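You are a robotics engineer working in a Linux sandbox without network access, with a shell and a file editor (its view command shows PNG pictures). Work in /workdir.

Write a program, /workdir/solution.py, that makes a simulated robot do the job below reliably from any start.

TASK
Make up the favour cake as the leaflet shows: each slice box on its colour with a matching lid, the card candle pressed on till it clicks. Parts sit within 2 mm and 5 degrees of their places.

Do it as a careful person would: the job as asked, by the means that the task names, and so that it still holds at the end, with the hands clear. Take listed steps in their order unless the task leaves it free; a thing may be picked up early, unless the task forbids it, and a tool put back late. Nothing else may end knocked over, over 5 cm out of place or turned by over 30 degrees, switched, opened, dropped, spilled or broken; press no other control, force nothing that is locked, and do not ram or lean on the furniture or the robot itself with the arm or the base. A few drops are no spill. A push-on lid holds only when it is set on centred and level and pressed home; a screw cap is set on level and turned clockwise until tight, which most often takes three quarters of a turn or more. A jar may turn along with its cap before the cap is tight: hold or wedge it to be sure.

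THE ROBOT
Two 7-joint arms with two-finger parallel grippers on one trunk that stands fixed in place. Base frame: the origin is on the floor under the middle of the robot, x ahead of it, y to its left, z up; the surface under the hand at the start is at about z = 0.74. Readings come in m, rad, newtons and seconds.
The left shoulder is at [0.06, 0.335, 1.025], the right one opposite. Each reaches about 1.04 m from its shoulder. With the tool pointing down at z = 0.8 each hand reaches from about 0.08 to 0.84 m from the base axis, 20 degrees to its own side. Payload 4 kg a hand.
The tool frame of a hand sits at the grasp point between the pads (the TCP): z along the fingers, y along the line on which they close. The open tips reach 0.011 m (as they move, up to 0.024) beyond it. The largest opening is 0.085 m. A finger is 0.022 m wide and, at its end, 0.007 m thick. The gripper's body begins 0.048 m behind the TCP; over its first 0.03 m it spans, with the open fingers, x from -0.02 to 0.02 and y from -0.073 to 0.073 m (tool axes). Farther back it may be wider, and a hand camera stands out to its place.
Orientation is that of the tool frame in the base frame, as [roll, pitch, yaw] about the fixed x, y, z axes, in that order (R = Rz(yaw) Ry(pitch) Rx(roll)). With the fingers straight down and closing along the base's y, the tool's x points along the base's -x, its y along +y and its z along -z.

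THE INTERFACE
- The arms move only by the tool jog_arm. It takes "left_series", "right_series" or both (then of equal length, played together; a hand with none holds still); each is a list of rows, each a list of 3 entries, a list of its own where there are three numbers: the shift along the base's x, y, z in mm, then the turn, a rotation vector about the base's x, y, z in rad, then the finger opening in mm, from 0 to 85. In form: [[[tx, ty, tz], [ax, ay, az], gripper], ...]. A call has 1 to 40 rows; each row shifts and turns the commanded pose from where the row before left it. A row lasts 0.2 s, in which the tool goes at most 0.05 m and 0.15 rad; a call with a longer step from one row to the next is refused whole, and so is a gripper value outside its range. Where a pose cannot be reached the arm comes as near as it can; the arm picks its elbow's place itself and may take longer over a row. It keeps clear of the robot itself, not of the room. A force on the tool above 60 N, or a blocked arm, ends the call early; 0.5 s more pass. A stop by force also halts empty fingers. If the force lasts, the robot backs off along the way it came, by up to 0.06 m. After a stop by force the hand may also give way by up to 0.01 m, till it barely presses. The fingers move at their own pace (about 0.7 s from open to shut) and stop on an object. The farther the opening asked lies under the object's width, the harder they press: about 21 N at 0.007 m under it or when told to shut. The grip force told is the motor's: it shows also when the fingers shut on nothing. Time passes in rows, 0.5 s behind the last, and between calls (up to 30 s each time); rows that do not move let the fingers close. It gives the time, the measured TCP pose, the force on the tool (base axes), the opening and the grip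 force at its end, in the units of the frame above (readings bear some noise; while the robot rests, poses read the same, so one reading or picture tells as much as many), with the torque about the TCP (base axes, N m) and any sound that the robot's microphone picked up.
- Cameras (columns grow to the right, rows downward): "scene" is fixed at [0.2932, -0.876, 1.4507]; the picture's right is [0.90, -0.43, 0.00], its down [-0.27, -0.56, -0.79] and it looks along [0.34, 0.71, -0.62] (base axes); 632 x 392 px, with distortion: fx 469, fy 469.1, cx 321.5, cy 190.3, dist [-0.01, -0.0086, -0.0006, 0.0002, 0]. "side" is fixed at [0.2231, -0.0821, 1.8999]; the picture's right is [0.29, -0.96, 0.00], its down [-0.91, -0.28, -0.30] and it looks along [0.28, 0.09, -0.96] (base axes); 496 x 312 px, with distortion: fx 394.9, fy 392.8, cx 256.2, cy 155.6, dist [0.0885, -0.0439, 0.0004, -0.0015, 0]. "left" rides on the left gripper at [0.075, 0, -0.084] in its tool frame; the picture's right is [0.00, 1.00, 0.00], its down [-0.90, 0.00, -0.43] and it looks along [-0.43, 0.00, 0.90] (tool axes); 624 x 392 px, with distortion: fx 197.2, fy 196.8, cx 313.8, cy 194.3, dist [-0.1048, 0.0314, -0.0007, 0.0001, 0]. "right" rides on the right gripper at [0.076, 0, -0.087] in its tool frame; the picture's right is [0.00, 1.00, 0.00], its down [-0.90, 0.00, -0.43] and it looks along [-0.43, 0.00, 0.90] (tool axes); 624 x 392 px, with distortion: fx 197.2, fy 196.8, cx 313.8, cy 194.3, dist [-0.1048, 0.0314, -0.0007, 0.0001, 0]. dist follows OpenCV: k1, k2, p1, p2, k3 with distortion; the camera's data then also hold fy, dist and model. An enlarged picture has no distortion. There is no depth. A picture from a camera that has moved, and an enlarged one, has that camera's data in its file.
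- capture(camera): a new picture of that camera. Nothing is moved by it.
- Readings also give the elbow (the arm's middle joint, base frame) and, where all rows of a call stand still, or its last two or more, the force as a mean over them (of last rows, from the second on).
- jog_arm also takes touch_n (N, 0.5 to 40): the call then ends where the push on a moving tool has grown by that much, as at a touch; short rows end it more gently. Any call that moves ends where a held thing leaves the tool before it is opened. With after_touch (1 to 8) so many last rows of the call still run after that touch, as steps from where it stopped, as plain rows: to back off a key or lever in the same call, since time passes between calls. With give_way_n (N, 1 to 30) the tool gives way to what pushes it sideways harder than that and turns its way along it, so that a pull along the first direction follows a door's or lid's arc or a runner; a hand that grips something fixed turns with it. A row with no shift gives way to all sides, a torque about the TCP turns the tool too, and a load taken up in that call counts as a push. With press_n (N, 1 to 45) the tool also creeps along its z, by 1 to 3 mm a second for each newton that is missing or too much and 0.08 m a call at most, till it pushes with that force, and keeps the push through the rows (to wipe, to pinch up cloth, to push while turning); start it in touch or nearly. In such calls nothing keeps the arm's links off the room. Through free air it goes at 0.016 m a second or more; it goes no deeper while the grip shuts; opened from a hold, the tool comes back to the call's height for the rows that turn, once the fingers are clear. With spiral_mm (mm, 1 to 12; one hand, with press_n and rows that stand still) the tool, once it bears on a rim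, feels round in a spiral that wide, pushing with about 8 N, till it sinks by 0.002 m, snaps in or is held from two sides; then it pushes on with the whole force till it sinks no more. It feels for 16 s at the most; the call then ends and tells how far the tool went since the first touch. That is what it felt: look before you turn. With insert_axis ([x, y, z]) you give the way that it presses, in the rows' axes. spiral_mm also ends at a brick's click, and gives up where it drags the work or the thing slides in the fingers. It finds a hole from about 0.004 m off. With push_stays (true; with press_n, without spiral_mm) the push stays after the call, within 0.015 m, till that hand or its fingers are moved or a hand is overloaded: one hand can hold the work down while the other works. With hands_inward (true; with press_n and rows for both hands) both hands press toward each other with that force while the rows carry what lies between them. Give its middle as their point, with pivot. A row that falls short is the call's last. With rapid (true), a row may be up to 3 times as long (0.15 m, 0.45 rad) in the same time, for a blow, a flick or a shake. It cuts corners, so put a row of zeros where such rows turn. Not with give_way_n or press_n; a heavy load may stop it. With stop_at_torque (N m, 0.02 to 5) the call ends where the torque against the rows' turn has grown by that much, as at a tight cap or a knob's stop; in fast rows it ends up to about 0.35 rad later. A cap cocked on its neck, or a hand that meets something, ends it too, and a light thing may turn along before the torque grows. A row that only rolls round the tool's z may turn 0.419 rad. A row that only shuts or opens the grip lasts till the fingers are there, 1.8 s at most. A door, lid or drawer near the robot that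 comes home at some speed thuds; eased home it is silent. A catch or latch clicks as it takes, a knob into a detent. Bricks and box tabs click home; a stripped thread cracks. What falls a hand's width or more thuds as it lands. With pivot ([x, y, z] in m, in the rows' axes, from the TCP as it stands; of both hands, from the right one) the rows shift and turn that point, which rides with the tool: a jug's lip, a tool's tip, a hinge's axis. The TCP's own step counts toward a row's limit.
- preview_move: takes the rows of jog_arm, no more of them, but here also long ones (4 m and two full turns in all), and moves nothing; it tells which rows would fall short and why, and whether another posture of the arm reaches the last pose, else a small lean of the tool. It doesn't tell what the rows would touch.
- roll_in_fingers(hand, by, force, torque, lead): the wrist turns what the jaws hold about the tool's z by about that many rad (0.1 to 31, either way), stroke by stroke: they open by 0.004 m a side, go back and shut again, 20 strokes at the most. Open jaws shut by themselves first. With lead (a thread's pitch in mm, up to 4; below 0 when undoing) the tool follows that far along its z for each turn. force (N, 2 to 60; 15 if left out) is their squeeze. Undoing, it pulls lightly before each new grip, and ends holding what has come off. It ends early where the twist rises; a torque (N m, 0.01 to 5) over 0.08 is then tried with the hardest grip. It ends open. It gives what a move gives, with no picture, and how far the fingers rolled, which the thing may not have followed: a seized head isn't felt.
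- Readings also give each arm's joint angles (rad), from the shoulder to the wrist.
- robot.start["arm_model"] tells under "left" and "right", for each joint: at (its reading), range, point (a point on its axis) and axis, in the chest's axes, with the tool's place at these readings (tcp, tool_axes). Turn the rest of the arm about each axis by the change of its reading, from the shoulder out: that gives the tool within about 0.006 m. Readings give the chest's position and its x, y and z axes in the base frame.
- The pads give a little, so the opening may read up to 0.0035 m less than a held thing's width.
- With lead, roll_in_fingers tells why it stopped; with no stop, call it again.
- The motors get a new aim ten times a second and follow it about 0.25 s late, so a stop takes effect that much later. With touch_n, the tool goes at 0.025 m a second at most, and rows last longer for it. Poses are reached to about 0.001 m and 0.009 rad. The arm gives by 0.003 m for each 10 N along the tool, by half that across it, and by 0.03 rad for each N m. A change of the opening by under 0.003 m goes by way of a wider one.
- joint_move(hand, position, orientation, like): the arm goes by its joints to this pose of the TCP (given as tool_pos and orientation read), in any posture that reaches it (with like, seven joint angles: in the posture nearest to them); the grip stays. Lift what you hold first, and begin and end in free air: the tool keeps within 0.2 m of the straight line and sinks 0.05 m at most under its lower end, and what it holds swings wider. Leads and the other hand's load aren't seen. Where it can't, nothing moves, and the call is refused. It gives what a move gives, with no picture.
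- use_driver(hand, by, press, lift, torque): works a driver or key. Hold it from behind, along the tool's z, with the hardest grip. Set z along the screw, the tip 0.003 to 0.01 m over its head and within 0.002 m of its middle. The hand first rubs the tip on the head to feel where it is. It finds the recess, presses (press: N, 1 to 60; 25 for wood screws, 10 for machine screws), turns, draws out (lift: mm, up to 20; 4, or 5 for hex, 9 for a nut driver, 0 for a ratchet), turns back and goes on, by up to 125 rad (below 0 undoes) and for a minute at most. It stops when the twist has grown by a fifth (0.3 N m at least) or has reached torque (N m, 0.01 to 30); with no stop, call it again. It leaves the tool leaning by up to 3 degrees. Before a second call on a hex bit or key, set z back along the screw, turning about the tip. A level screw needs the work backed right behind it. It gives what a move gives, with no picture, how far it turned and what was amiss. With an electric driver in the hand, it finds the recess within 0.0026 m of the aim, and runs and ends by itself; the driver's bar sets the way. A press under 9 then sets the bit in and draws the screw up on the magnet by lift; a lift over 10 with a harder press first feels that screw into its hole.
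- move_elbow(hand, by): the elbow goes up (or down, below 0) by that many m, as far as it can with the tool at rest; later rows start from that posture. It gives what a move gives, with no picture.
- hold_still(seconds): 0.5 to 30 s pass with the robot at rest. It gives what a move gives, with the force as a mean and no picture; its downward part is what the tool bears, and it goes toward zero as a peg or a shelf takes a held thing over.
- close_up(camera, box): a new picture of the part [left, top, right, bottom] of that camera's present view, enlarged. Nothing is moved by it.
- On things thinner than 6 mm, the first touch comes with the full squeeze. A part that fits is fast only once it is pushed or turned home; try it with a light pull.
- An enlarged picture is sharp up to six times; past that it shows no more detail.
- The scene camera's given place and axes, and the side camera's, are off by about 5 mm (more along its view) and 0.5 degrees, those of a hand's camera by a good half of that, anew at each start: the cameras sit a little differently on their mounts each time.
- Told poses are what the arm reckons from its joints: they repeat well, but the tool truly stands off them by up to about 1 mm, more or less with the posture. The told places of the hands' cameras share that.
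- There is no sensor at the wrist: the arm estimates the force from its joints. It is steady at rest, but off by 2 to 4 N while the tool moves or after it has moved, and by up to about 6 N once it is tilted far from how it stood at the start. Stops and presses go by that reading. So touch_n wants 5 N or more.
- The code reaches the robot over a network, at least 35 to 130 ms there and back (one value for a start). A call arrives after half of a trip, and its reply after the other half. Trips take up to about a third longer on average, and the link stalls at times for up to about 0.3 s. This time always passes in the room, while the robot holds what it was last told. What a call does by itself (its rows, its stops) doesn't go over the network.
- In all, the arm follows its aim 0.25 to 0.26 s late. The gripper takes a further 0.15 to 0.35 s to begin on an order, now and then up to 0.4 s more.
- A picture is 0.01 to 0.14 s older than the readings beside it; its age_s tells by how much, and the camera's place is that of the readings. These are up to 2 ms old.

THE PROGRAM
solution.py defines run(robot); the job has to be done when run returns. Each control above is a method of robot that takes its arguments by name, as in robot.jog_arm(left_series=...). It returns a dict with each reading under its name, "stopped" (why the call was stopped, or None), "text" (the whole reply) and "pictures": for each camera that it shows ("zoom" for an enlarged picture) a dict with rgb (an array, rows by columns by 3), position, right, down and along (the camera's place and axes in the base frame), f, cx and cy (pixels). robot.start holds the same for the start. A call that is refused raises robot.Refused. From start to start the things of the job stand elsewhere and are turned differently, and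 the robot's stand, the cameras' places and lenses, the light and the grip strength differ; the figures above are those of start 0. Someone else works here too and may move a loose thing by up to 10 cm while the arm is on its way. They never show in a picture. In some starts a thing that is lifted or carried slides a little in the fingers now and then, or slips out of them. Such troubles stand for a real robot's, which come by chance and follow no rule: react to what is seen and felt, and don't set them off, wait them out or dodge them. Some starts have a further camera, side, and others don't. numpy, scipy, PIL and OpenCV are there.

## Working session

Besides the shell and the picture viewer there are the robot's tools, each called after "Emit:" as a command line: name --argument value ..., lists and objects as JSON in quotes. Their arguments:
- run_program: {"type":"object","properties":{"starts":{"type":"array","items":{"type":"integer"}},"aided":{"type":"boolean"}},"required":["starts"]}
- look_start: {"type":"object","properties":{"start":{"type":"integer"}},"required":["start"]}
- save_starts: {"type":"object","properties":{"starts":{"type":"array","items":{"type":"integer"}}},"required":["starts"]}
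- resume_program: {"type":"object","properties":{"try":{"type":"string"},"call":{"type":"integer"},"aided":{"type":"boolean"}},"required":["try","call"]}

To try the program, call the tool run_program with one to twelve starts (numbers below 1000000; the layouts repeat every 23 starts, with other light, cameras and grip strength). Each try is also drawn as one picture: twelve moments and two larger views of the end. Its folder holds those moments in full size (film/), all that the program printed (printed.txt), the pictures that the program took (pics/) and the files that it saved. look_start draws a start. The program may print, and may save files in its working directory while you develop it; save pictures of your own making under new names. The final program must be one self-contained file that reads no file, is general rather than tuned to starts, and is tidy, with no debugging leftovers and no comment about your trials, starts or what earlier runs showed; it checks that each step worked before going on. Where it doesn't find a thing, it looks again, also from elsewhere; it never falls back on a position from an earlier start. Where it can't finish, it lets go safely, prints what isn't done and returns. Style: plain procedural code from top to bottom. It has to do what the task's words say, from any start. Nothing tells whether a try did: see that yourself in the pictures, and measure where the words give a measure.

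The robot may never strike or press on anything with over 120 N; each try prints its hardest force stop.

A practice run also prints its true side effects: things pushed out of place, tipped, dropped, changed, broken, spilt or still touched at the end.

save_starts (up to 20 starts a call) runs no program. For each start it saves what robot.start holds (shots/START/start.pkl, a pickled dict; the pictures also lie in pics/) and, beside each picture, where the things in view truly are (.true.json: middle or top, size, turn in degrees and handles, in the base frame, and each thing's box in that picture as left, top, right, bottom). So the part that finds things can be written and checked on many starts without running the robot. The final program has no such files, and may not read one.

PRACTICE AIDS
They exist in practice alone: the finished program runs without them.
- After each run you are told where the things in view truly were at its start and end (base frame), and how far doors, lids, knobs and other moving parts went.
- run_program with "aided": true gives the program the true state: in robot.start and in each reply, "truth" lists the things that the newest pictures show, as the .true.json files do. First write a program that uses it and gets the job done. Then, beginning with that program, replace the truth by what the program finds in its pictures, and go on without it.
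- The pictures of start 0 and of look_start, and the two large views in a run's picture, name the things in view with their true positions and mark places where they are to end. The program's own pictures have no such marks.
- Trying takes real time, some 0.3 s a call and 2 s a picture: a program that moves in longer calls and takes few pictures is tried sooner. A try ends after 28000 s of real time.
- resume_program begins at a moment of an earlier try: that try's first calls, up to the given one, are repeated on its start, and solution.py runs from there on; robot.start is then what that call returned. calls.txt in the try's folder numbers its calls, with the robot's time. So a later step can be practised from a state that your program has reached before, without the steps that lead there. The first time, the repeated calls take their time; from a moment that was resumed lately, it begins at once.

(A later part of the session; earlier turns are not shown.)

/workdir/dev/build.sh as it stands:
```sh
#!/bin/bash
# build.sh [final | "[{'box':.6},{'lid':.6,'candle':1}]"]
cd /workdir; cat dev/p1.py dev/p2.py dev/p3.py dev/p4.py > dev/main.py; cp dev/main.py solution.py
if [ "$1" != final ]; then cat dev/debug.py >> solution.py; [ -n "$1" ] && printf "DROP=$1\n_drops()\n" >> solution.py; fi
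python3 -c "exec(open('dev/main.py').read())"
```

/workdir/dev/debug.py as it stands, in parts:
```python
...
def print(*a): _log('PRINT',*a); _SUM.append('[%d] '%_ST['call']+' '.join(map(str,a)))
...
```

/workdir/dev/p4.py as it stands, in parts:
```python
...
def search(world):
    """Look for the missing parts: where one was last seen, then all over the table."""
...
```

Emit:
run_program --starts '[3043,3050,3026,3029,3040,3058]' --aided true

```text
start 3043: the program ran to its end; ended at 558 s after 292 calls; force stops 0; side effects: none; picture: runs/034_start3043/film.png
truly, at the start (base frame, m): cake board middle [0.666, 0.039, 0.754], turned -90.0 degrees; pink slice box middle [0.788, 0.448, 0.762], turned 70.0 degrees; pink slice lid middle [0.771, -0.193, 0.754], turned -179.0 degrees; yellow slice box middle [0.49, 0.153, 0.762], turned 52.0 degrees; yellow slice lid middle [0.639, -0.122, 0.754], turned -91.0 degrees; teal slice box middle [0.646, 0.486, 0.762], turned 80.0 degrees; teal slice lid middle [0.649, -0.3, 0.754], turned 142.0 degrees; pink slice box middle [0.517, 0.515, 0.762], turned 176.0 degrees; pink slice lid middle [0.51, -0.324, 0.754], turned -167.0 degrees; yellow slice box middle [0.467, 0.335, 0.762], turned 102.0 degrees; yellow slice lid middle [0.408, -0.113, 0.754], turned -147.0 degrees; teal slice box middle [0.787, 0.304, 0.762], turned -18.0 degrees; teal slice lid middle [0.468, 0.028, 0.754], turned 178.0 degrees; card candle middle [0.811, 0.175, 0.8], turned -106.0 degrees
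truly, at the end (base frame, m): cake board middle [0.667, 0.039, 0.754], turned -90.0 degrees; pink slice box middle [0.622, 0.038, 0.768], turned 90.0 degrees; pink slice lid middle [0.622, 0.038, 0.798], turned 90.0 degrees; yellow slice box middle [0.69, 0.077, 0.768], turned -30.0 degrees; yellow slice lid middle [0.645, 0.0, 0.798], turned 150.0 degrees; teal slice box middle [0.69, -0.001, 0.768], turned -150.0 degrees; teal slice lid middle [0.644, 0.078, 0.798], turned 30.0 degrees; pink slice box middle [0.712, 0.039, 0.768], turned -90.0 degrees; pink slice lid middle [0.712, 0.038, 0.798], turned -90.0 degrees; yellow slice box middle [0.645, -0.001, 0.768], turned 150.0 degrees; yellow slice lid middle [0.69, 0.077, 0.798], turned -31.0 degrees; teal slice box middle [0.644, 0.078, 0.768], turned 30.0 degrees; teal slice lid middle [0.69, -0.001, 0.798], turned -150.0 degrees; card candle middle [0.667, 0.039, 0.809], turned -106.0 degrees; brass button middle [0.553, 0.79, 0.746], turned -90.0 degrees; long divider middle [0.617, 0.815, 0.766], turned -90.0 degrees
[59] setback: the pink box is no longer where it was
[292] the cake is made up
real 603 s cpu 94 s, 107 pictures

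start 3050: the program ran to its end; ended at 559 s after 298 calls; force stops 0; side effects: none; picture: runs/034_start3050/film.png
truly, at the start (base frame, m): cake board middle [0.615, -0.07, 0.754], turned -90.0 degrees; pink slice box middle [0.493, 0.145, 0.762], turned -146.0 degrees; pink slice lid middle [0.668, -0.411, 0.754], turned -2.0 degrees; yellow slice box middle [0.729, 0.256, 0.762], turned 149.0 degrees; yellow slice lid middle [0.495, -0.268, 0.754], turned -122.0 degrees; teal slice box middle [0.692, 0.102, 0.762], turned -145.0 degrees; teal slice lid middle [0.63, -0.283, 0.754], turned 87.0 degrees; pink slice box middle [0.447, 0.02, 0.762], turned 86.0 degrees; pink slice lid middle [0.447, -0.455, 0.754], turned -93.0 degrees; yellow slice box middle [0.503, 0.347, 0.762], turned 106.0 degrees; yellow slice lid middle [0.72, -0.26, 0.754], turned -95.0 degrees; teal slice box middle [0.628, 0.346, 0.762], turned 99.0 degrees; teal slice lid middle [0.796, -0.391, 0.754], turned 67.0 degrees; card candle middle [0.753, -0.045, 0.8], turned -87.0 degrees; peg block middle [0.753, -0.045, 0.75], turned -87.0 degrees
truly, at the end (base frame, m): cake board middle [0.615, -0.069, 0.754], turned -90.0 degrees; pink slice box middle [0.66, -0.069, 0.768], turned -90.0 degrees; pink slice lid middle [0.569, -0.071, 0.798], turned 90.0 degrees; yellow slice box middle [0.592, -0.108, 0.768], turned 151.0 degrees; yellow slice lid middle [0.592, -0.108, 0.798], turned 151.0 degrees; teal slice box middle [0.637, -0.108, 0.768], turned -150.0 degrees; teal slice lid middle [0.637, -0.109, 0.798], turned -150.0 degrees; pink slice box middle [0.57, -0.07, 0.768], turned 90.0 degrees; pink slice lid middle [0.661, -0.07, 0.798],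 turned -90.0 degrees; yellow slice box middle [0.637, -0.031, 0.768], turned -30.0 degrees; yellow slice lid middle [0.637, -0.031, 0.798], turned -30.0 degrees; teal slice box middle [0.591, -0.03, 0.768], turned 30.0 degrees; teal slice lid middle [0.591, -0.03, 0.798], turned 30.0 degrees; card candle middle [0.615, -0.069, 0.809], turned -88.0 degrees; long divider middle [0.567, 0.665, 0.766], turned -90.0 degrees; long divider middle [0.603, 0.665, 0.766], turned -90.0 degrees
[154] setback: the teal box slipped out of the fingers
[298] the cake is made up
real 620 s cpu 109 s, 111 pictures

start 3026: the program ran to its end; ended at 558 s after 285 calls; force stops 0; side effects: none; picture: runs/034_start3026/film.png
truly, at the start (base frame, m): cake board middle [0.482, 0.017, 0.754], turned 95.0 degrees; pink slice box middle [0.527, 0.224, 0.762], turned 176.0 degrees; pink slice lid middle [0.728, -0.228, 0.754], turned -75.0 degrees; yellow slice box middle [0.862, 0.377, 0.762], turned 85.0 degrees; yellow slice lid middle [0.702, -0.358, 0.754], turned 101.0 degrees; teal slice box middle [0.389, 0.242, 0.762], turned 82.0 degrees; teal slice lid middle [0.609, -0.152, 0.754], turned -11.0 degrees; pink slice box middle [0.724, 0.186, 0.762], turned 123.0 degrees; pink slice lid middle [0.468, -0.161, 0.754], turned -39.0 degrees; yellow slice box middle [0.51, 0.368, 0.762], turned -51.0 degrees; yellow slice lid middle [0.737, -0.042, 0.754], turned 102.0 degrees; teal slice box middle [0.738, 0.383, 0.762], turned -44.0 degrees; teal slice lid middle [0.522, -0.346, 0.754], turned -6.0 degrees; card candle middle [0.734, 0.054, 0.8], turned -87.0 degrees; peg block middle [0.734, 0.054, 0.75], turned -87.0 degrees
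truly, at the end (base frame, m): cake board middle [0.482, 0.016, 0.754], turned 95.0 degrees; pink slice box middle [0.527, 0.019, 0.768], turned -85.0 degrees; pink slice lid middle [0.437, 0.012, 0.798], turned 95.0 degrees; yellow slice box middle [0.462, -0.024, 0.768], turned 155.0 degrees; yellow slice lid middle [0.502, 0.056, 0.798], turned -26.0 degrees; teal slice box middle [0.457, 0.053, 0.768], turned 34.0 degrees; teal slice lid middle [0.508, -0.022, 0.798], turned -145.0 degrees; pink slice box middle [0.437, 0.012, 0.768], turned 95.0 degrees; pink slice lid middle [0.527, 0.019, 0.798], turned -85.0 degrees; yellow slice box middle [0.501, 0.056, 0.768], turned -25.0 degrees; yellow slice lid middle [0.462, -0.024, 0.798], turned 155.0 degrees; teal slice box middle [0.508, -0.022, 0.768], turned -145.0 degrees; teal slice lid middle [0.456, 0.053, 0.798], turned 34.0 degrees; card candle middle [0.482, 0.016, 0.809], turned -83.0 degrees; long divider middle [0.567, 0.765, 0.766], turned -90.0 degrees; long divider middle [0.603, 0.765, 0.766], turned -90.0 degrees
[285] the cake is made up
real 598 s cpu 83 s, 101 pictures

start 3029: the program ran to its end; ended at 569 s after 290 calls; force stops 0; side effects: none; picture: runs/034_start3029/film.png
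truly, at the start (base frame, m): cake board middle [0.665, 0.03, 0.754], turned -90.0 degrees; pink slice box middle [0.458, 0.123, 0.762], turned 14.0 degrees; pink slice lid middle [0.768, -0.281, 0.754], turned -104.0 degrees; yellow slice box middle [0.708, 0.281, 0.762], turned -80.0 degrees; yellow slice lid middle [0.469, 0.026, 0.754], turned 90.0 degrees; teal slice box middle [0.885, 0.379, 0.762], turned -148.0 degrees; teal slice lid middle [0.676, -0.298, 0.754], turned 85.0 degrees; pink slice box middle [0.752, 0.412, 0.762], turned -54.0 degrees; pink slice lid middle [0.726, -0.164, 0.754], turned -58.0 degrees; yellow slice box middle [0.607, 0.375, 0.762], turned 56.0 degrees; yellow slice lid middle [0.927, -0.284, 0.754], turned 92.0 degrees; teal slice box middle [0.42, 0.34, 0.762], turned -69.0 degrees; teal slice lid middle [0.579, -0.184, 0.754], turned -92.0 degrees; card candle middle [0.672, 0.182, 0.8], turned -84.0 degrees; peg block middle [0.672, 0.182, 0.75], turned -84.0 degrees
truly, at the end (base frame, m): cake board middle [0.665, 0.03, 0.754], turned -90.0 degrees; pink slice box middle [0.71, 0.03, 0.768], turned -90.0 degrees; pink slice lid middle [0.711, 0.031, 0.798], turned -90.0 degrees; yellow slice box middle [0.688, 0.069, 0.768], turned -31.0 degrees; yellow slice lid middle [0.688, 0.069, 0.798], turned -31.0 degrees; teal slice box middle [0.643, 0.069, 0.768], turned 30.0 degrees; teal slice lid middle [0.688, -0.009, 0.798], turned -150.0 degrees; pink slice box middle [0.621, 0.03, 0.768], turned 90.0 degrees; pink slice lid middle [0.621, 0.031, 0.798], turned 90.0 degrees; yellow slice box middle [0.643, -0.009, 0.768], turned 150.0 degrees; yellow slice lid middle [0.644, -0.009, 0.798], turned 150.0 degrees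; teal slice box middle [0.688, -0.008, 0.768], turned -150.0 degrees; teal slice lid middle [0.643, 0.069, 0.798], turned 30.0 degrees; card candle middle [0.665, 0.03, 0.809], turned -84.0 degrees; brass button middle [0.553, 0.74, 0.746], turned -90.0 degrees; long divider middle [0.617, 0.765, 0.766], turned -90.0 degrees
[290] the cake is made up
real 596 s cpu 79 s, 99 pictures

start 3040: the program ran to its end; ended at 603 s after 319 calls; force stops 0; side effects: none; picture: runs/034_start3040/film.png
truly, at the start (base frame, m): cake board middle [0.665, -0.07, 0.754], turned -90.0 degrees; pink slice box middle [0.498, 0.149, 0.762], turned 162.0 degrees; pink slice lid middle [0.847, -0.349, 0.754], turned -83.0 degrees; yellow slice box middle [0.424, -0.029, 0.762], turned -56.0 degrees; yellow slice lid middle [0.484, -0.238, 0.754], turned -100.0 degrees; teal slice box middle [0.782, 0.118, 0.762], turned -174.0 degrees; teal slice lid middle [0.652, -0.289, 0.754], turned -128.0 degrees; pink slice box middle [0.642, 0.143, 0.762], turned 111.0 degrees; pink slice lid middle [0.516, -0.47, 0.754], turned -64.0 degrees; yellow slice box middle [0.54, 0.333, 0.762], turned -102.0 degrees; yellow slice lid middle [0.77, -0.238, 0.754], turned 174.0 degrees; teal slice box middle [0.674, 0.328, 0.762], turned 113.0 degrees; teal slice lid middle [0.716, -0.515, 0.754], turned -159.0 degrees; card candle middle [0.812, 0.007, 0.8], turned -90.0 degrees
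truly, at the end (base frame, m): cake board middle [0.665, -0.07, 0.754], turned -90.0 degrees; pink slice box middle [0.71, -0.069, 0.768], turned -90.0 degrees; pink slice lid middle [0.62, -0.07, 0.798], turned 90.0 degrees; yellow slice box middle [0.687, -0.03, 0.768], turned -30.0 degrees; yellow slice lid middle [0.687, -0.031, 0.798], turned -30.0 degrees; teal slice box middle [0.688, -0.109, 0.768], turned -150.0 degrees; teal slice lid middle [0.688, -0.109, 0.798], turned -150.0 degrees; pink slice box middle [0.62, -0.07, 0.768], turned 90.0 degrees; pink slice lid middle [0.71, -0.069, 0.798], turned -90.0 degrees; yellow slice box middle [0.643, -0.109, 0.768], turned 150.0 degrees; yellow slice lid middle [0.643, -0.109, 0.798], turned 150.0 degrees; teal slice box middle [0.643, -0.03, 0.768], turned 30.0 degrees; teal slice lid middle [0.642, -0.031, 0.798], turned 30.0 degrees; card candle middle [0.665, -0.07, 0.809], turned -63.0 degrees; brass button middle [0.553, 0.64, 0.746], turned -90.0 degrees; long divider middle [0.617, 0.665, 0.766], turned -90.0 degrees
[169] setback: the teal box slipped out of the fingers
[211] setback: the pink lid is no longer where it was
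[319] the cake is made up
real 616 s cpu 111 s, 119 pictures

start 3058: the program ran to its end; ended at 548 s after 288 calls; force stops 0; side effects: none; picture: runs/034_start3058/film.png
truly, at the start (base frame, m): cake board middle [0.684, -0.071, 0.754], turned -89.0 degrees; pink slice box middle [0.479, 0.045, 0.762], turned -91.0 degrees; pink slice lid middle [0.679, -0.48, 0.754], turned 177.0 degrees; yellow slice box middle [0.558, 0.316, 0.762], turned 105.0 degrees; yellow slice lid middle [0.584, -0.33, 0.754], turned -87.0 degrees; teal slice box middle [0.734, 0.344, 0.762], turned -15.0 degrees; teal slice lid middle [0.68, -0.259, 0.754], turned -4.0 degrees; pink slice box middle [0.72, 0.116, 0.762], turned -82.0 degrees; pink slice lid middle [0.733, -0.373, 0.754], turned -61.0 degrees; yellow slice box middle [0.584, 0.092, 0.762], turned -95.0 degrees; yellow slice lid middle [0.844, -0.264, 0.754], turned 72.0 degrees; teal slice box middle [0.897, 0.223, 0.762], turned -43.0 degrees; teal slice lid middle [0.568, -0.477, 0.754], turned -100.0 degrees; card candle middle [0.847, -0.072, 0.8], turned -85.0 degrees
truly, at the end (base frame, m): cake board middle [0.683, -0.07, 0.754], turned -90.0 degrees; pink slice box middle [0.729, -0.07, 0.768], turned -90.0 degrees; pink slice lid middle [0.638, -0.071, 0.798], turned 90.0 degrees; yellow slice box middle [0.66, -0.109, 0.768], turned 151.0 degrees; yellow slice lid middle [0.706, -0.031, 0.798], turned -30.0 degrees; teal slice box middle [0.706, -0.11, 0.768], turned -150.0 degrees; teal slice lid middle [0.661, -0.031, 0.798], turned 30.0 degrees; pink slice box middle [0.639, -0.071, 0.768], turned 90.0 degrees; pink slice lid middle [0.728, -0.07, 0.798], turned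 -90.0 degrees; yellow slice box middle [0.706, -0.031, 0.768], turned -30.0 degrees; yellow slice lid middle [0.66, -0.109, 0.798], turned 150.0 degrees; teal slice box middle [0.661, -0.031, 0.768], turned 30.0 degrees; teal slice lid middle [0.706, -0.11, 0.798], turned -150.0 degrees; card candle middle [0.683, -0.07, 0.809], turned -48.0 degrees; brass button middle [0.603, 0.64, 0.746], turned -90.0 degrees; long divider middle [0.667, 0.665, 0.766], turned -90.0 degrees
[93] setback: the yellow box slipped out of the fingers
[288] the cake is made up
real 566 s cpu 91 s, 100 pictures
```

```bash
cd /workdir && grep -h SEATED runs/034*/log.txt | python3 -c "
import sys,re,ast,numpy as np
D={}
for l in sys.stdin:
    m=re.search(r'SEATED (\w+) (\(.*?\)) (.*)',l); s=ast.literal_eval(m[2]); p=ast.literal_eval(m[3])
    if m[1]!='True': print(l.strip()); continue
    D.setdefault(s[0],[]).append([np.hypot(*p[0][:2]),p[0][2],np.linalg.norm(p[1])])
for k,a in D.items(): a=np.array(a); print(k,len(a),'z',a[:,1].mean().round(2),a[:,1].std().round(2)); print(np.sort(abs(a),0)[::-1][:6].T.round(2))
"; python3 dev/acc.py a34 '034*'; grep -h "SEATED\|DOWN lid" runs/034_start3050/log.txt | tail -14; grep "fit#.* board 1 " runs/034_start3050/log.txt | tail -24 | cut -c1-130
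```

```text
box 36 z 0.06 0.25
[[1.02 0.94 0.92 0.72 0.64 0.64]
 [0.7  0.5  0.4  0.4  0.4  0.3 ]
 [0.77 0.57 0.54 0.46 0.46 0.44]]
lid 36 z 0.14 0.26
[[1.   0.98 0.85 0.78 0.73 0.71]
 [0.7  0.7  0.6  0.4  0.4  0.4 ]
 [0.7  0.59 0.47 0.47 0.46 0.46]]
candle 6 z 0.22 0.55
[[1.17 0.5  0.36 0.28 0.22 0.14]
 [1.1  0.7  0.4  0.4  0.2  0.1 ]
 [0.85 0.32 0.3  0.2  0.1  0.1 ]]
box 36 share [0.83 0.89 0.94] n [ 80. 149. 357.]
 old [ 0.21 -0.01  0.26] [0.34 0.24 0.25] new [ 0.21 -0.02  0.29] [0.34 0.24 0.23] diff [0.01 0.02 0.05] top [0.97 0.97 0.92 0.74 0.67 0.66 0.57 0.56]
 true [ 0.29 -0.14] [0.58 0.64] true-old [0.57 0.56] true-new [0.57 0.56]
lid 36 share [0.83 0.87 0.97] n [ 60.   67.5 106.5]
 old [ 0.06 -0.01  0.74] [0.39 0.38 0.26] new [ 0.05 -0.01  0.83] [0.39 0.38 0.24] diff [0.03 0.03 0.1 ] top [1.03 1.02 0.81 0.8  0.77 0.76 0.7  0.67]
 true [ 0.25 -0.19] [0.59 0.79] true-old [0.48 0.67] true-new [0.47 0.66]
[177 336s] SEATED True ('box', 2) ([0.1, 0.2, 0.5], [-0.4, -0.1, -0.0])
[192 369s] DOWN lid tool-goal [0.7 0.9 0.8] [-0.9, 2.0, 5.7]
[195 372s] SEATED True ('lid', 5) ([-0.1, -0.2, 0.4], [-0.2, 0.1, -0.2])
[209 398s] DOWN lid tool-goal [ 0.9  0.1 -0.6] [-1.5, 0.4, 5.4]
[212 401s] SEATED True ('lid', 0) ([0.8, -0.3, 0.0], [-0.2, 0.4, 0.1])
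[226 428s] DOWN lid tool-goal [ 0.6 -0.   0.4] [0.2, 2.1, 3.0]
[229 430s] SEATED True ('lid', 1) ([0.0, -0.3, 0.7], [-0.1, 0.2, 0.1])
[243 456s] DOWN lid tool-goal [0.5 0.7 1.1] [0.7, 2.2, 3.3]
[246 459s] SEATED True ('lid', 4) ([-0.4, -0.5, 0.2], [-0.2, 0.0, 0.4])
[260 487s] DOWN lid tool-goal [ 0.1 -0.2  0.4] [-1.3, 1.1, 3.6]
[263 490s] SEATED True ('lid', 3) ([0.1, 0.7, 0.6], [0.0, 0.2, 0.0])
[277 520s] DOWN lid tool-goal [0.5 0.9 2.8] [-1.5, 0.2, 1.8]
[280 523s] SEATED True ('lid', 2) ([0.9, 0.4, 0.4], [-0.1, 0.4, -0.1])
[297 553s] SEATED True ('candle', None) ([0.3, 0.2, 0.4], [-0.0, 0.1, -0.0])
[169 324s]   fit#90 board 1 ([615.6, -70.2, 740.8], [-0.1, -0.1, -0.2]) share 0.93 moved 0.1
[172 328s]   fit#93 board 1 ([615.7, -70.1, 741.3], [-0.0, -0.1, -0.0]) share 0.98 moved 0.1
[177 336s]   fit#96 board 1 ([615.5, -70.1, 740.9], [-0.0, -0.2, -0.1]) share 0.96 moved 0.0
[187 360s]   fit#101 board 1 ([615.3, -68.4, 740.5], [-0.1, -0.2, 0.1]) share 0.98 moved 0.2
[190 364s]   fit#104 board 1 ([614.8, -69.2, 740.7], [0.0, -0.2, 0.0]) share 0.00 moved 0.0
[195 372s]   fit#106 board 1 ([615.0, -69.1, 740.3], [0.0, -0.3, 0.1]) share 0.95 moved 0.1
[204 389s]   fit#110 board 1 ([613.7, -69.2, 740.8], [0.0, -0.2, -0.0]) share 0.95 moved 0.1
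[207 394s]   fit#115 board 1 ([614.7, -70.1, 741.0], [-0.0, -0.2, 0.1]) share 0.97 moved 0.0
[212 401s]   fit#117 board 1 ([614.6, -70.1, 741.0], [-0.0, -0.2, 0.1]) share 0.91 moved 0.1
[221 417s]   fit#122 board 1 ([613.8, -69.0, 740.6], [-0.0, -0.2, -0.0]) share 0.94 moved 0.1
[224 423s]   fit#125 board 1 ([615.1, -70.2, 741.1], [0.1, -0.2, 0.2]) share 0.76 moved 0.1
[229 430s]   fit#127 board 1 ([615.0, -70.5, 740.7], [0.1, -0.2, 0.1]) share 0.85 moved 0.0
[238 448s]   fit#132 board 1 ([616.4, -69.6, 740.8], [0.0, -0.1, 0.0]) share 0.96 moved 0.1
[241 452s]   fit#135 board 1 ([615.6, -69.5, 740.9], [-0.0, -0.2, 0.1]) share 0.00 moved 0.0
[246 459s]   fit#137 board 1 ([615.8, -69.4, 740.7], [-0.1, -0.2, 0.1]) share 0.99 moved 0.0
[255 476s]   fit#144 board 1 ([616.2, -69.4, 741.2], [-0.0, -0.2, -0.0]) share 0.95 moved 0.1
[258 482s]   fit#147 board 1 ([615.9, -70.1, 741.4], [-0.0, -0.3, 0.1]) share 0.95 moved 0.2
[263 490s]   fit#149 board 1 ([615.8, -70.0, 741.0], [-0.0, -0.3, 0.1]) share 0.90 moved 0.1
[272 511s]   fit#154 board 1 ([615.6, -70.5, 741.1], [0.0, -0.3, 0.2]) share 0.88 moved 0.1
[275 516s]   fit#157 board 1 ([615.3, -70.3, 741.2], [0.1, -0.2, 0.1]) share 0.00 moved 0.0
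[280 523s]   fit#159 board 1 ([615.0, -70.0, 740.7], [0.1, -0.1, 0.1]) share 0.97 moved 0.0
[289 540s]   fit#164 board 1 ([615.0, -70.3, 740.9], [0.1, -0.1, 0.1]) share 0.98 moved 0.1
[292 545s]   fit#167 board 1 ([614.7, -70.1, 741.1], [0.1, -0.0, 0.1]) share 0.00 moved 0.0
[297 553s]   fit#170 board 1 ([614.7, -70.0, 740.8], [0.1, -0.0, 0.1]) share 0.99 moved 0.1
```

```bash
cd /workdir && dev/build.sh final && cp solution.py dev/final_035.py && tail -5 solution.py && grep -cE "open\(|pickle|imwrite|truth|_LOG|GOOD" solution.py
```

```text
        print("not done: the board and all its parts could not be found")
        return
    unseated = [name_of(wanted_at(world, seat))
                for seat in world["seats"] if not seated_at(world, seat)]
    print("not done: " + ", ".join(unseated) if unseated else "the cake is made up")
0
```

Emit:
run_program --starts '[3060,3061,3062,3063,3064,3065,3066,3067,3068,3069,3070]'

```text
start 3060: the program ran to its end; ended at 589 s after 303 calls; force stops 0; side effects: none; picture: runs/035_start3060/film.png
truly, at the start (base frame, m): cake board middle [0.615, -0.02, 0.754], turned -90.0 degrees; pink slice box middle [0.393, -0.034, 0.762], turned -101.0 degrees; pink slice lid middle [0.815, -0.376, 0.754], turned 32.0 degrees; yellow slice box middle [0.433, 0.208, 0.762], turned -148.0 degrees; yellow slice lid middle [0.501, -0.214, 0.754], turned 10.0 degrees; teal slice box middle [0.649, 0.377, 0.762], turned 154.0 degrees; teal slice lid middle [0.615, -0.216, 0.754], turned 112.0 degrees; pink slice box middle [0.57, 0.177, 0.762], turned -137.0 degrees; pink slice lid middle [0.389, -0.3, 0.754], turned 71.0 degrees; yellow slice box middle [0.407, 0.349, 0.762], turned 83.0 degrees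; yellow slice lid middle [0.729, -0.228, 0.754], turned 133.0 degrees; teal slice box middle [0.807, 0.289, 0.762], turned -167.0 degrees; teal slice lid middle [0.678, -0.363, 0.754], turned -167.0 degrees; card candle middle [0.755, -0.02, 0.8], turned -88.0 degrees; peg block middle [0.755, -0.02, 0.75], turned -88.0 degrees
truly, at the end (base frame, m): cake board middle [0.615, -0.02, 0.754], turned -90.0 degrees; pink slice box middle [0.571, -0.02, 0.768], turned 90.0 degrees; pink slice lid middle [0.57, -0.02, 0.798], turned 90.0 degrees; yellow slice box middle [0.638, 0.019, 0.768], turned -30.0 degrees; yellow slice lid middle [0.592, -0.059, 0.798], turned 150.0 degrees; teal slice box middle [0.639, -0.059, 0.768], turned -150.0 degrees; teal slice lid middle [0.638, -0.059, 0.798], turned -150.0 degrees; pink slice box middle [0.66, -0.02, 0.768], turned -89.0 degrees; pink slice lid middle [0.66, -0.02, 0.798], turned -89.0 degrees; yellow slice box middle [0.592, -0.059, 0.768], turned 150.0 degrees; yellow slice lid middle [0.638, 0.019, 0.798], turned -30.0 degrees; teal slice box middle [0.592, 0.019, 0.768], turned 30.0 degrees; teal slice lid middle [0.593, 0.019, 0.798], turned 30.0 degrees; card candle middle [0.615, -0.02, 0.809], turned -88.0 degrees; brass button middle [0.503, 0.69, 0.746], turned -90.0 degrees; long divider middle [0.567, 0.715, 0.766], turned -90.0 degrees
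setback: the pink lid slipped out of the fingers
the cake is made up

start 3061: the program ran to its end; ended at 551 s after 292 calls; force stops 0; side effects: none; picture: runs/035_start3061/film.png
truly, at the start (base frame, m): cake board middle [0.606, -0.036, 0.754], turned -89.0 degrees; pink slice box middle [0.52, 0.148, 0.762], turned 62.0 degrees; pink slice lid middle [0.796, -0.403, 0.754], turned 90.0 degrees; yellow slice box middle [0.646, 0.145, 0.762], turned -153.0 degrees; yellow slice lid middle [0.414, -0.075, 0.754], turned 87.0 degrees; teal slice box middle [0.628, 0.278, 0.762], turned 70.0 degrees; teal slice lid middle [0.556, -0.267, 0.754], turned 95.0 degrees; pink slice box middle [0.39, 0.037, 0.762], turned -108.0 degrees; pink slice lid middle [0.576, -0.379, 0.754], turned 160.0 degrees; yellow slice box middle [0.49, 0.293, 0.762], turned -128.0 degrees; yellow slice lid middle [0.654, -0.273, 0.754], turned 33.0 degrees; teal slice box middle [0.772, 0.311, 0.762], turned 154.0 degrees; teal slice lid middle [0.791, -0.287, 0.754], turned -18.0 degrees; card candle middle [0.733, 0.151, 0.8], turned -88.0 degrees; peg block middle [0.733, 0.151, 0.75], turned -88.0 degrees
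truly, at the end (base frame, m): cake board middle [0.606, -0.036, 0.754], turned -89.0 degrees; pink slice box middle [0.651, -0.035, 0.768], turned -89.0 degrees; pink slice lid middle [0.561, -0.037, 0.798], turned 92.0 degrees; yellow slice box middle [0.584, -0.076, 0.768], turned 152.0 degrees; yellow slice lid middle [0.584, -0.075, 0.798], turned 152.0 degrees; teal slice box middle [0.63, -0.075, 0.768], turned -149.0 degrees; teal slice lid middle [0.63, -0.076, 0.798], turned -149.0 degrees; pink slice box middle [0.562, -0.037, 0.768], turned 91.0 degrees; pink slice lid middle [0.651, -0.036, 0.798], turned -89.0 degrees; yellow slice box middle [0.628, 0.003, 0.768], turned -29.0 degrees; yellow slice lid middle [0.628, 0.004, 0.798], turned -29.0 degrees; teal slice box middle [0.583, 0.003, 0.768], turned 31.0 degrees; teal slice lid middle [0.583, 0.003, 0.798], turned 31.0 degrees; card candle middle [0.606, -0.036, 0.809], turned -86.0 degrees; brass button middle [0.503, 0.69, 0.746], turned -90.0 degrees; long divider middle [0.567, 0.715, 0.766], turned -90.0 degrees
setback: the pink box is no longer where it was
the cake is made up

start 3062: the program ran to its end; ended at 548 s after 290 calls; force stops 0; side effects: none; picture: runs/035_start3062/film.png
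truly, at the start (base frame, m): cake board middle [0.601, 0.032, 0.754], turned -91.0 degrees; pink slice box middle [0.511, 0.289, 0.762], turned -80.0 degrees; pink slice lid middle [0.724, -0.138, 0.754], turned 145.0 degrees; yellow slice box middle [0.743, 0.364, 0.762], turned 3.0 degrees; yellow slice lid middle [0.395, -0.105, 0.754], turned -133.0 degrees; teal slice box middle [0.642, 0.419, 0.762], turned -82.0 degrees; teal slice lid middle [0.68, -0.378, 0.754], turned 7.0 degrees; pink slice box middle [0.65, 0.24, 0.762], turned -91.0 degrees; pink slice lid middle [0.393, -0.368, 0.754], turned 149.0 degrees; yellow slice box middle [0.384, 0.032, 0.762], turned -110.0 degrees; yellow slice lid middle [0.508, -0.175, 0.754], turned -98.0 degrees; teal slice box middle [0.503, 0.428, 0.762], turned 48.0 degrees; teal slice lid middle [0.609, -0.184, 0.754], turned -72.0 degrees; card candle middle [0.749, 0.12, 0.8], turned -90.0 degrees; peg block middle [0.749, 0.12, 0.75], turned -90.0 degrees
truly, at the end (base frame, m): cake board middle [0.601, 0.032, 0.754], turned -91.0 degrees; pink slice box middle [0.556, 0.032, 0.768], turned 89.0 degrees; pink slice lid middle [0.645, 0.032, 0.798], turned -91.0 degrees; yellow slice box middle [0.579, -0.007, 0.768], turned 150.0 degrees; yellow slice lid middle [0.579, -0.006, 0.798], turned 150.0 degrees; teal slice box middle [0.624, -0.007, 0.768], turned -150.0 degrees; teal slice lid middle [0.579, 0.07, 0.798], turned 29.0 degrees; pink slice box middle [0.646, 0.031, 0.768], turned -91.0 degrees; pink slice lid middle [0.557, 0.032, 0.798], turned 89.0 degrees; yellow slice box middle [0.624, 0.071, 0.768], turned -31.0 degrees; yellow slice lid middle [0.624, 0.071, 0.798], turned -31.0 degrees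; teal slice box middle [0.579, 0.071, 0.768], turned 29.0 degrees; teal slice lid middle [0.624, -0.007, 0.798], turned -150.0 degrees; card candle middle [0.601, 0.032, 0.809], turned -91.0 degrees; brass button middle [0.503, 0.74, 0.746], turned -90.0 degrees; long divider middle [0.567, 0.765, 0.766], turned -90.0 degrees
setback: the yellow box is no longer where it was
the cake is made up

start 3063: the program ran to its end; ended at 590 s after 311 calls; force stops 0; side effects: none; picture: runs/035_start3063/film.png
truly, at the start (base frame, m): cake board middle [0.665, -0.07, 0.754], turned -90.0 degrees; pink slice box middle [0.499, 0.148, 0.762], turned 162.0 degrees; pink slice lid middle [0.847, -0.349, 0.754], turned -83.0 degrees; yellow slice box middle [0.424, -0.029, 0.762], turned -56.0 degrees; yellow slice lid middle [0.484, -0.238, 0.754], turned -100.0 degrees; teal slice box middle [0.782, 0.118, 0.762], turned -174.0 degrees; teal slice lid middle [0.652, -0.29, 0.754], turned -128.0 degrees; pink slice box middle [0.642, 0.143, 0.762], turned 111.0 degrees; pink slice lid middle [0.515, -0.47, 0.754], turned -64.0 degrees; yellow slice box middle [0.54, 0.333, 0.762], turned -102.0 degrees; yellow slice lid middle [0.77, -0.238, 0.754], turned 174.0 degrees; teal slice box middle [0.674, 0.328, 0.762], turned 113.0 degrees; teal slice lid middle [0.716, -0.515, 0.754], turned -159.0 degrees; card candle middle [0.812, 0.007, 0.8], turned -90.0 degrees; peg block middle [0.812, 0.007, 0.75], turned -90.0 degrees
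truly, at the end (base frame, m): cake board middle [0.665, -0.07, 0.754], turned -90.0 degrees; pink slice box middle [0.71, -0.071, 0.768], turned -90.0 degrees; pink slice lid middle [0.62, -0.07, 0.798], turned 90.0 degrees; yellow slice box middle [0.688, -0.031, 0.768], turned -30.0 degrees; yellow slice lid middle [0.687, -0.031, 0.798], turned -30.0 degrees; teal slice box middle [0.687, -0.11, 0.768], turned -150.0 degrees; teal slice lid middle [0.687, -0.11, 0.798], turned -150.0 degrees; pink slice box middle [0.62, -0.07, 0.768], turned 90.0 degrees; pink slice lid middle [0.71, -0.071, 0.798], turned -90.0 degrees; yellow slice box middle [0.643, -0.109, 0.768], turned 150.0 degrees; yellow slice lid middle [0.642, -0.109, 0.798], turned 150.0 degrees; teal slice box middle [0.642, -0.031, 0.768], turned 30.0 degrees; teal slice lid middle [0.642, -0.031, 0.798], turned 30.0 degrees; card candle middle [0.665, -0.07, 0.809], turned -60.0 degrees; brass button middle [0.553, 0.64, 0.746], turned -90.0 degrees; long divider middle [0.617, 0.665, 0.766], turned -90.0 degrees
the cake is made up

start 3064: the program ran to its end; ended at 610 s after 315 calls; force stops 0; side effects: none; picture: runs/035_start3064/film.png
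truly, at the start (base frame, m): cake board middle [0.599, -0.051, 0.754], turned -91.0 degrees; pink slice box middle [0.326, 0.001, 0.762], turned -110.0 degrees; pink slice lid middle [0.817, -0.446, 0.754], turned -168.0 degrees; yellow slice box middle [0.822, 0.156, 0.762], turned -10.0 degrees; yellow slice lid middle [0.451, -0.257, 0.754], turned 176.0 degrees; teal slice box middle [0.568, 0.289, 0.762], turned 164.0 degrees; teal slice lid middle [0.462, -0.417, 0.754], turned 40.0 degrees; pink slice box middle [0.567, 0.129, 0.762], turned 98.0 degrees; pink slice lid middle [0.609, -0.433, 0.754], turned -90.0 degrees; yellow slice box middle [0.45, 0.28, 0.762], turned 62.0 degrees; yellow slice lid middle [0.693, -0.296, 0.754], turned -141.0 degrees; teal slice box middle [0.748, 0.274, 0.762], turned -152.0 degrees; teal slice lid middle [0.582, -0.315, 0.754], turned -81.0 degrees; card candle middle [0.704, 0.102, 0.8], turned -70.0 degrees; peg block middle [0.704, 0.102, 0.75], turned -70.0 degrees
truly, at the end (base frame, m): cake board middle [0.6, -0.051, 0.754], turned -91.0 degrees; pink slice box middle [0.555, -0.051, 0.768], turned 89.0 degrees; pink slice lid middle [0.555, -0.051, 0.798], turned 89.0 degrees; yellow slice box middle [0.577, -0.09, 0.768], turned 149.0 degrees; yellow slice lid middle [0.577, -0.09, 0.798], turned 149.0 degrees; teal slice box middle [0.578, -0.012, 0.768], turned 29.0 degrees; teal slice lid middle [0.578, -0.011, 0.798], turned 29.0 degrees; pink slice box middle [0.645, -0.052, 0.768], turned -91.0 degrees; pink slice lid middle [0.645, -0.052, 0.798], turned -91.0 degrees; yellow slice box middle [0.623, -0.013, 0.768], turned -31.0 degrees; yellow slice lid middle [0.623, -0.013, 0.798], turned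 -31.0 degrees; teal slice box middle [0.622, -0.091, 0.768], turned -151.0 degrees; teal slice lid middle [0.621, -0.091, 0.798], turned -151.0 degrees; card candle middle [0.6, -0.051, 0.809], turned -71.0 degrees; brass button middle [0.503, 0.64, 0.746], turned -90.0 degrees; long divider middle [0.567, 0.665, 0.766], turned -90.0 degrees
setback: the pink box slipped out of the fingers
the cake is made up

start 3065: the program ran to its end; ended at 509 s after 278 calls; force stops 0; side effects: none; picture: runs/035_start3065/film.png
truly, at the start (base frame, m): cake board middle [0.664, -0.034, 0.754], turned -91.0 degrees; pink slice box middle [0.513, 0.144, 0.762], turned -2.0 degrees; pink slice lid middle [0.865, -0.337, 0.754], turned 1.0 degrees; yellow slice box middle [0.513, -0.032, 0.762], turned -94.0 degrees; yellow slice lid middle [0.575, -0.267, 0.754], turned -35.0 degrees; teal slice box middle [0.786, 0.191, 0.762], turned -89.0 degrees; teal slice lid middle [0.671, -0.214, 0.754], turned 91.0 degrees; pink slice box middle [0.683, 0.267, 0.762], turned -111.0 degrees; pink slice lid middle [0.48, -0.39, 0.754], turned 155.0 degrees; yellow slice box middle [0.67, 0.141, 0.762], turned -152.0 degrees; yellow slice lid middle [0.749, -0.222, 0.754], turned -96.0 degrees; teal slice box middle [0.934, 0.31, 0.762], turned 10.0 degrees; teal slice lid middle [0.694, -0.337, 0.754], turned -165.0 degrees; card candle middle [0.808, 0.087, 0.8], turned -87.0 degrees
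truly, at the end (base frame, m): cake board middle [0.664, -0.034, 0.754], turned -91.0 degrees; pink slice box middle [0.62, -0.034, 0.768], turned 89.0 degrees; pink slice lid middle [0.619, -0.034, 0.798], turned 89.0 degrees; yellow slice box middle [0.687, 0.005, 0.768], turned -30.0 degrees; yellow slice lid middle [0.688, 0.005, 0.798], turned -31.0 degrees; teal slice box middle [0.686, -0.074, 0.768], turned -151.0 degrees; teal slice lid middle [0.686, -0.074, 0.798], turned -151.0 degrees; pink slice box middle [0.71, -0.035, 0.768], turned -90.0 degrees; pink slice lid middle [0.709, -0.035, 0.798], turned -90.0 degrees; yellow slice box middle [0.641, -0.073, 0.768], turned 149.0 degrees; yellow slice lid middle [0.64, -0.073, 0.798], turned 149.0 degrees; teal slice box middle [0.642, 0.005, 0.768], turned 29.0 degrees; teal slice lid middle [0.643, 0.005, 0.798], turned 29.0 degrees; card candle middle [0.664, -0.034, 0.809], turned -88.0 degrees; brass button middle [0.553, 0.69, 0.746], turned -90.0 degrees; long divider middle [0.617, 0.715, 0.766], turned -90.0 degrees
the cake is made up

start 3066: the program ran to its end; ended at 505 s after 278 calls; force stops 0; side effects: none; picture: runs/035_start3066/film.png
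truly, at the start (base frame, m): cake board middle [0.666, 0.039, 0.754], turned -90.0 degrees; pink slice box middle [0.788, 0.447, 0.762], turned 70.0 degrees; pink slice lid middle [0.771, -0.193, 0.754], turned -179.0 degrees; yellow slice box middle [0.49, 0.153, 0.762], turned 52.0 degrees; yellow slice lid middle [0.639, -0.122, 0.754], turned -91.0 degrees; teal slice box middle [0.647, 0.486, 0.762], turned 80.0 degrees; teal slice lid middle [0.649, -0.3, 0.754], turned 142.0 degrees; pink slice box middle [0.517, 0.515, 0.762], turned 176.0 degrees; pink slice lid middle [0.51, -0.324, 0.754], turned -167.0 degrees; yellow slice box middle [0.467, 0.335, 0.762], turned 102.0 degrees; yellow slice lid middle [0.408, -0.113, 0.754], turned -147.0 degrees; teal slice box middle [0.788, 0.303, 0.762], turned -18.0 degrees; teal slice lid middle [0.468, 0.027, 0.754], turned 178.0 degrees; card candle middle [0.811, 0.175, 0.8], turned -106.0 degrees
truly, at the end (base frame, m): cake board middle [0.667, 0.039, 0.754], turned -90.0 degrees; pink slice box middle [0.622, 0.039, 0.768], turned 90.0 degrees; pink slice lid middle [0.622, 0.039, 0.798], turned 90.0 degrees; yellow slice box middle [0.69, 0.077, 0.768], turned -31.0 degrees; yellow slice lid middle [0.644, 0.0, 0.798], turned 150.0 degrees; teal slice box middle [0.689, -0.001, 0.768], turned -150.0 degrees; teal slice lid middle [0.645, 0.078, 0.798], turned 30.0 degrees; pink slice box middle [0.712, 0.038, 0.768], turned -91.0 degrees; pink slice lid middle [0.712, 0.038, 0.798], turned -91.0 degrees; yellow slice box middle [0.645, 0.0, 0.768], turned 150.0 degrees; yellow slice lid middle [0.689, 0.077, 0.798], turned -31.0 degrees; teal slice box middle [0.645, 0.078, 0.768], turned 30.0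 degrees; teal slice lid middle [0.689, -0.001, 0.798], turned -150.0 degrees; card candle middle [0.667, 0.039, 0.809], turned -106.0 degrees; long divider middle [0.617, 0.815, 0.766], turned -90.0 degrees
the cake is made up

start 3067: the program ran to its end; ended at 572 s after 298 calls; force stops 0; side effects: none; picture: runs/035_start3067/film.png
truly, at the start (base frame, m): cake board middle [0.615, 0.08, 0.754], turned -90.0 degrees; pink slice box middle [0.362, 0.064, 0.762], turned -115.0 degrees; pink slice lid middle [0.798, -0.306, 0.754], turned -134.0 degrees; yellow slice box middle [0.627, 0.393, 0.762], turned -61.0 degrees; yellow slice lid middle [0.509, -0.207, 0.754], turned 103.0 degrees; teal slice box middle [0.836, 0.362, 0.762], turned 54.0 degrees; teal slice lid middle [0.444, -0.07, 0.754], turned -126.0 degrees; pink slice box middle [0.701, 0.246, 0.762], turned -37.0 degrees; pink slice lid middle [0.473, -0.365, 0.754], turned -34.0 degrees; yellow slice box middle [0.448, 0.469, 0.762], turned -105.0 degrees; yellow slice lid middle [0.708, -0.161, 0.754], turned 4.0 degrees; teal slice box middle [0.563, 0.269, 0.762], turned 72.0 degrees; teal slice lid middle [0.608, -0.131, 0.754], turned -78.0 degrees; card candle middle [0.769, 0.147, 0.8], turned -66.0 degrees
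truly, at the end (base frame, m): cake board middle [0.615, 0.08, 0.754], turned -90.0 degrees; pink slice box middle [0.659, 0.08, 0.768], turned -90.0 degrees; pink slice lid middle [0.57, 0.079, 0.798], turned 90.0 degrees; yellow slice box middle [0.637, 0.119, 0.768], turned -30.0 degrees; yellow slice lid middle [0.637, 0.119, 0.798], turned -30.0 degrees; teal slice box middle [0.592, 0.119, 0.768], turned 30.0 degrees; teal slice lid middle [0.592, 0.119, 0.798], turned 30.0 degrees; pink slice box middle [0.57, 0.08, 0.768], turned 90.0 degrees; pink slice lid middle [0.659, 0.08, 0.798], turned -90.0 degrees; yellow slice box middle [0.592, 0.041, 0.768], turned 150.0 degrees; yellow slice lid middle [0.592, 0.041, 0.798], turned 150.0 degrees; teal slice box middle [0.637, 0.041, 0.768], turned -150.0 degrees; teal slice lid middle [0.637, 0.041, 0.798], turned -150.0 degrees; card candle middle [0.615, 0.08, 0.809], turned -66.0 degrees; long divider middle [0.567, 0.815, 0.766], turned -90.0 degrees; long divider middle [0.603, 0.815, 0.766], turned -90.0 degrees
setback: the pink box slipped out of the fingers
the cake is made up

start 3068: the program ran to its end; ended at 567 s after 298 calls; force stops 0; side effects: none; picture: runs/035_start3068/film.png
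truly, at the start (base frame, m): cake board middle [0.615, 0.08, 0.754], turned -90.0 degrees; pink slice box middle [0.656, 0.399, 0.762], turned 107.0 degrees; pink slice lid middle [0.897, -0.232, 0.754], turned 167.0 degrees; yellow slice box middle [0.68, 0.289, 0.762], turned -76.0 degrees; yellow slice lid middle [0.338, -0.121, 0.754], turned -105.0 degrees; teal slice box middle [0.543, 0.364, 0.762], turned -144.0 degrees; teal slice lid middle [0.679, -0.084, 0.754], turned -4.0 degrees; pink slice box middle [0.336, 0.222, 0.762], turned -159.0 degrees; pink slice lid middle [0.51, -0.116, 0.754], turned -70.0 degrees; yellow slice box middle [0.562, 0.517, 0.762], turned -26.0 degrees; yellow slice lid middle [0.408, 0.062, 0.754], turned 145.0 degrees; teal slice box middle [0.862, 0.374, 0.762], turned 79.0 degrees; teal slice lid middle [0.559, -0.256, 0.754], turned -60.0 degrees; card candle middle [0.753, 0.176, 0.8], turned -94.0 degrees; peg block middle [0.753, 0.176, 0.75], turned -94.0 degrees; leaflet middle [0.893, 0.098, 0.873], turned -90.0 degrees
truly, at the end (base frame, m): cake board middle [0.615, 0.08, 0.754], turned -90.0 degrees; pink slice box middle [0.66, 0.08, 0.768], turned -89.0 degrees; pink slice lid middle [0.57, 0.08, 0.798], turned 90.0 degrees; yellow slice box middle [0.637, 0.118, 0.768], turned -30.0 degrees; yellow slice lid middle [0.637, 0.118, 0.798], turned -30.0 degrees; teal slice box middle [0.637, 0.041, 0.768], turned -150.0 degrees; teal slice lid middle [0.637, 0.041, 0.798], turned -150.0 degrees; pink slice box middle [0.57, 0.08, 0.768], turned 90.0 degrees; pink slice lid middle [0.66, 0.08, 0.798], turned -89.0 degrees; yellow slice box middle [0.593, 0.04, 0.768], turned 150.0 degrees; yellow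 slice lid middle [0.592, 0.04, 0.798], turned 150.0 degrees; teal slice box middle [0.592, 0.119, 0.768], turned 30.0 degrees; teal slice lid middle [0.593, 0.119, 0.798], turned 30.0 degrees; card candle middle [0.615, 0.08, 0.809], turned -94.0 degrees; brass button middle [0.503, 0.79, 0.746], turned -90.0 degrees; long divider middle [0.567, 0.815, 0.766], turned -90.0 degrees
the cake is made up

start 3069: the program ran to its end; ended at 622 s after 317 calls; force stops 0; side effects: none; picture: runs/035_start3069/film.png
truly, at the start (base frame, m): cake board middle [0.615, 0.03, 0.754], turned -90.0 degrees; pink slice box middle [0.335, 0.304, 0.762], turned -33.0 degrees; pink slice lid middle [0.453, -0.355, 0.754], turned -87.0 degrees; yellow slice box middle [0.728, 0.259, 0.762], turned -64.0 degrees; yellow slice lid middle [0.621, -0.202, 0.754], turned 148.0 degrees; teal slice box middle [0.503, 0.355, 0.762], turned -72.0 degrees; teal slice lid middle [0.482, -0.211, 0.754], turned -49.0 degrees; pink slice box middle [0.566, 0.187, 0.762], turned -172.0 degrees; pink slice lid middle [0.729, -0.256, 0.754], turned -1.0 degrees; yellow slice box middle [0.44, 0.049, 0.762], turned -60.0 degrees; yellow slice lid middle [0.739, -0.148, 0.754], turned 27.0 degrees; teal slice box middle [0.797, 0.401, 0.762], turned 156.0 degrees; teal slice lid middle [0.726, -0.342, 0.754], turned 90.0 degrees; card candle middle [0.752, 0.072, 0.8], turned -89.0 degrees; peg block middle [0.752, 0.072, 0.75], turned -89.0 degrees
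truly, at the end (base frame, m): cake board middle [0.615, 0.03, 0.754], turned -90.0 degrees; pink slice box middle [0.571, 0.03, 0.768], turned 90.0 degrees; pink slice lid middle [0.661, 0.03, 0.798], turned -90.0 degrees; yellow slice box middle [0.593, -0.009, 0.768], turned 151.0 degrees; yellow slice lid middle [0.637, 0.069, 0.798], turned -30.0 degrees; teal slice box middle [0.639, -0.009, 0.768], turned -150.0 degrees; teal slice lid middle [0.593, 0.068, 0.798], turned 30.0 degrees; pink slice box middle [0.661, 0.03, 0.768], turned -90.0 degrees; pink slice lid middle [0.571, 0.03, 0.798], turned 90.0 degrees; yellow slice box middle [0.638, 0.069, 0.768], turned -30.0 degrees; yellow slice lid middle [0.594, -0.009, 0.798], turned 151.0 degrees; teal slice box middle [0.593, 0.068, 0.768], turned 30.0 degrees; teal slice lid middle [0.639, -0.01, 0.798], turned -150.0 degrees; card candle middle [0.615, 0.03, 0.809], turned -89.0 degrees
setback: the teal box slipped out of the fingers
the cake is made up

start 3070: the program ran to its end; ended at 518 s after 273 calls; force stops 0; side effects: none; picture: runs/035_start3070/film.png
truly, at the start (base frame, m): cake board middle [0.655, -0.068, 0.754], turned -89.0 degrees; pink slice box middle [0.476, -0.039, 0.762], turned 63.0 degrees; pink slice lid middle [0.727, -0.466, 0.754], turned -161.0 degrees; yellow slice box middle [0.625, 0.263, 0.762], turned -116.0 degrees; yellow slice lid middle [0.45, -0.235, 0.754], turned -36.0 degrees; teal slice box middle [0.408, 0.15, 0.762], turned -104.0 degrees; teal slice lid middle [0.618, -0.359, 0.754], turned -161.0 degrees; pink slice box middle [0.669, 0.146, 0.762], turned 79.0 degrees; pink slice lid middle [0.856, -0.399, 0.754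], turned -31.0 degrees; yellow slice box middle [0.527, 0.142, 0.762], turned -158.0 degrees; yellow slice lid middle [0.741, -0.275, 0.754], turned -35.0 degrees; teal slice box middle [0.762, 0.307, 0.762], turned 75.0 degrees; teal slice lid middle [0.479, -0.349, 0.754], turned -76.0 degrees; card candle middle [0.792, 0.102, 0.8], turned -119.0 degrees
truly, at the end (base frame, m): cake board middle [0.655, -0.068, 0.754], turned -89.0 degrees; pink slice box middle [0.699, -0.067, 0.768], turned -89.0 degrees; pink slice lid middle [0.7, -0.067, 0.798], turned -89.0 degrees; yellow slice box middle [0.633, -0.108, 0.768], turned 151.0 degrees; yellow slice lid middle [0.676, -0.029, 0.798], turned -29.0 degrees; teal slice box middle [0.678, -0.106, 0.768], turned -149.0 degrees; teal slice lid middle [0.678, -0.107, 0.798], turned -149.0 degrees; pink slice box middle [0.609, -0.069, 0.768], turned 91.0 degrees; pink slice lid middle [0.609, -0.069, 0.798], turned 91.0 degrees; yellow slice box middle [0.676, -0.028, 0.768], turned -29.0 degrees; yellow slice lid middle [0.633, -0.108, 0.798], turned 151.0 degrees; teal slice box middle [0.631, -0.029, 0.768], turned 31.0 degrees; teal slice lid middle [0.631, -0.029, 0.798], turned 31.0 degrees; card candle middle [0.655, -0.068, 0.809], turned -118.0 degrees; brass button middle [0.553, 0.64, 0.746], turned -90.0 degrees; long divider middle [0.617, 0.665, 0.766], turned -90.0 degrees
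the cake is made up
```

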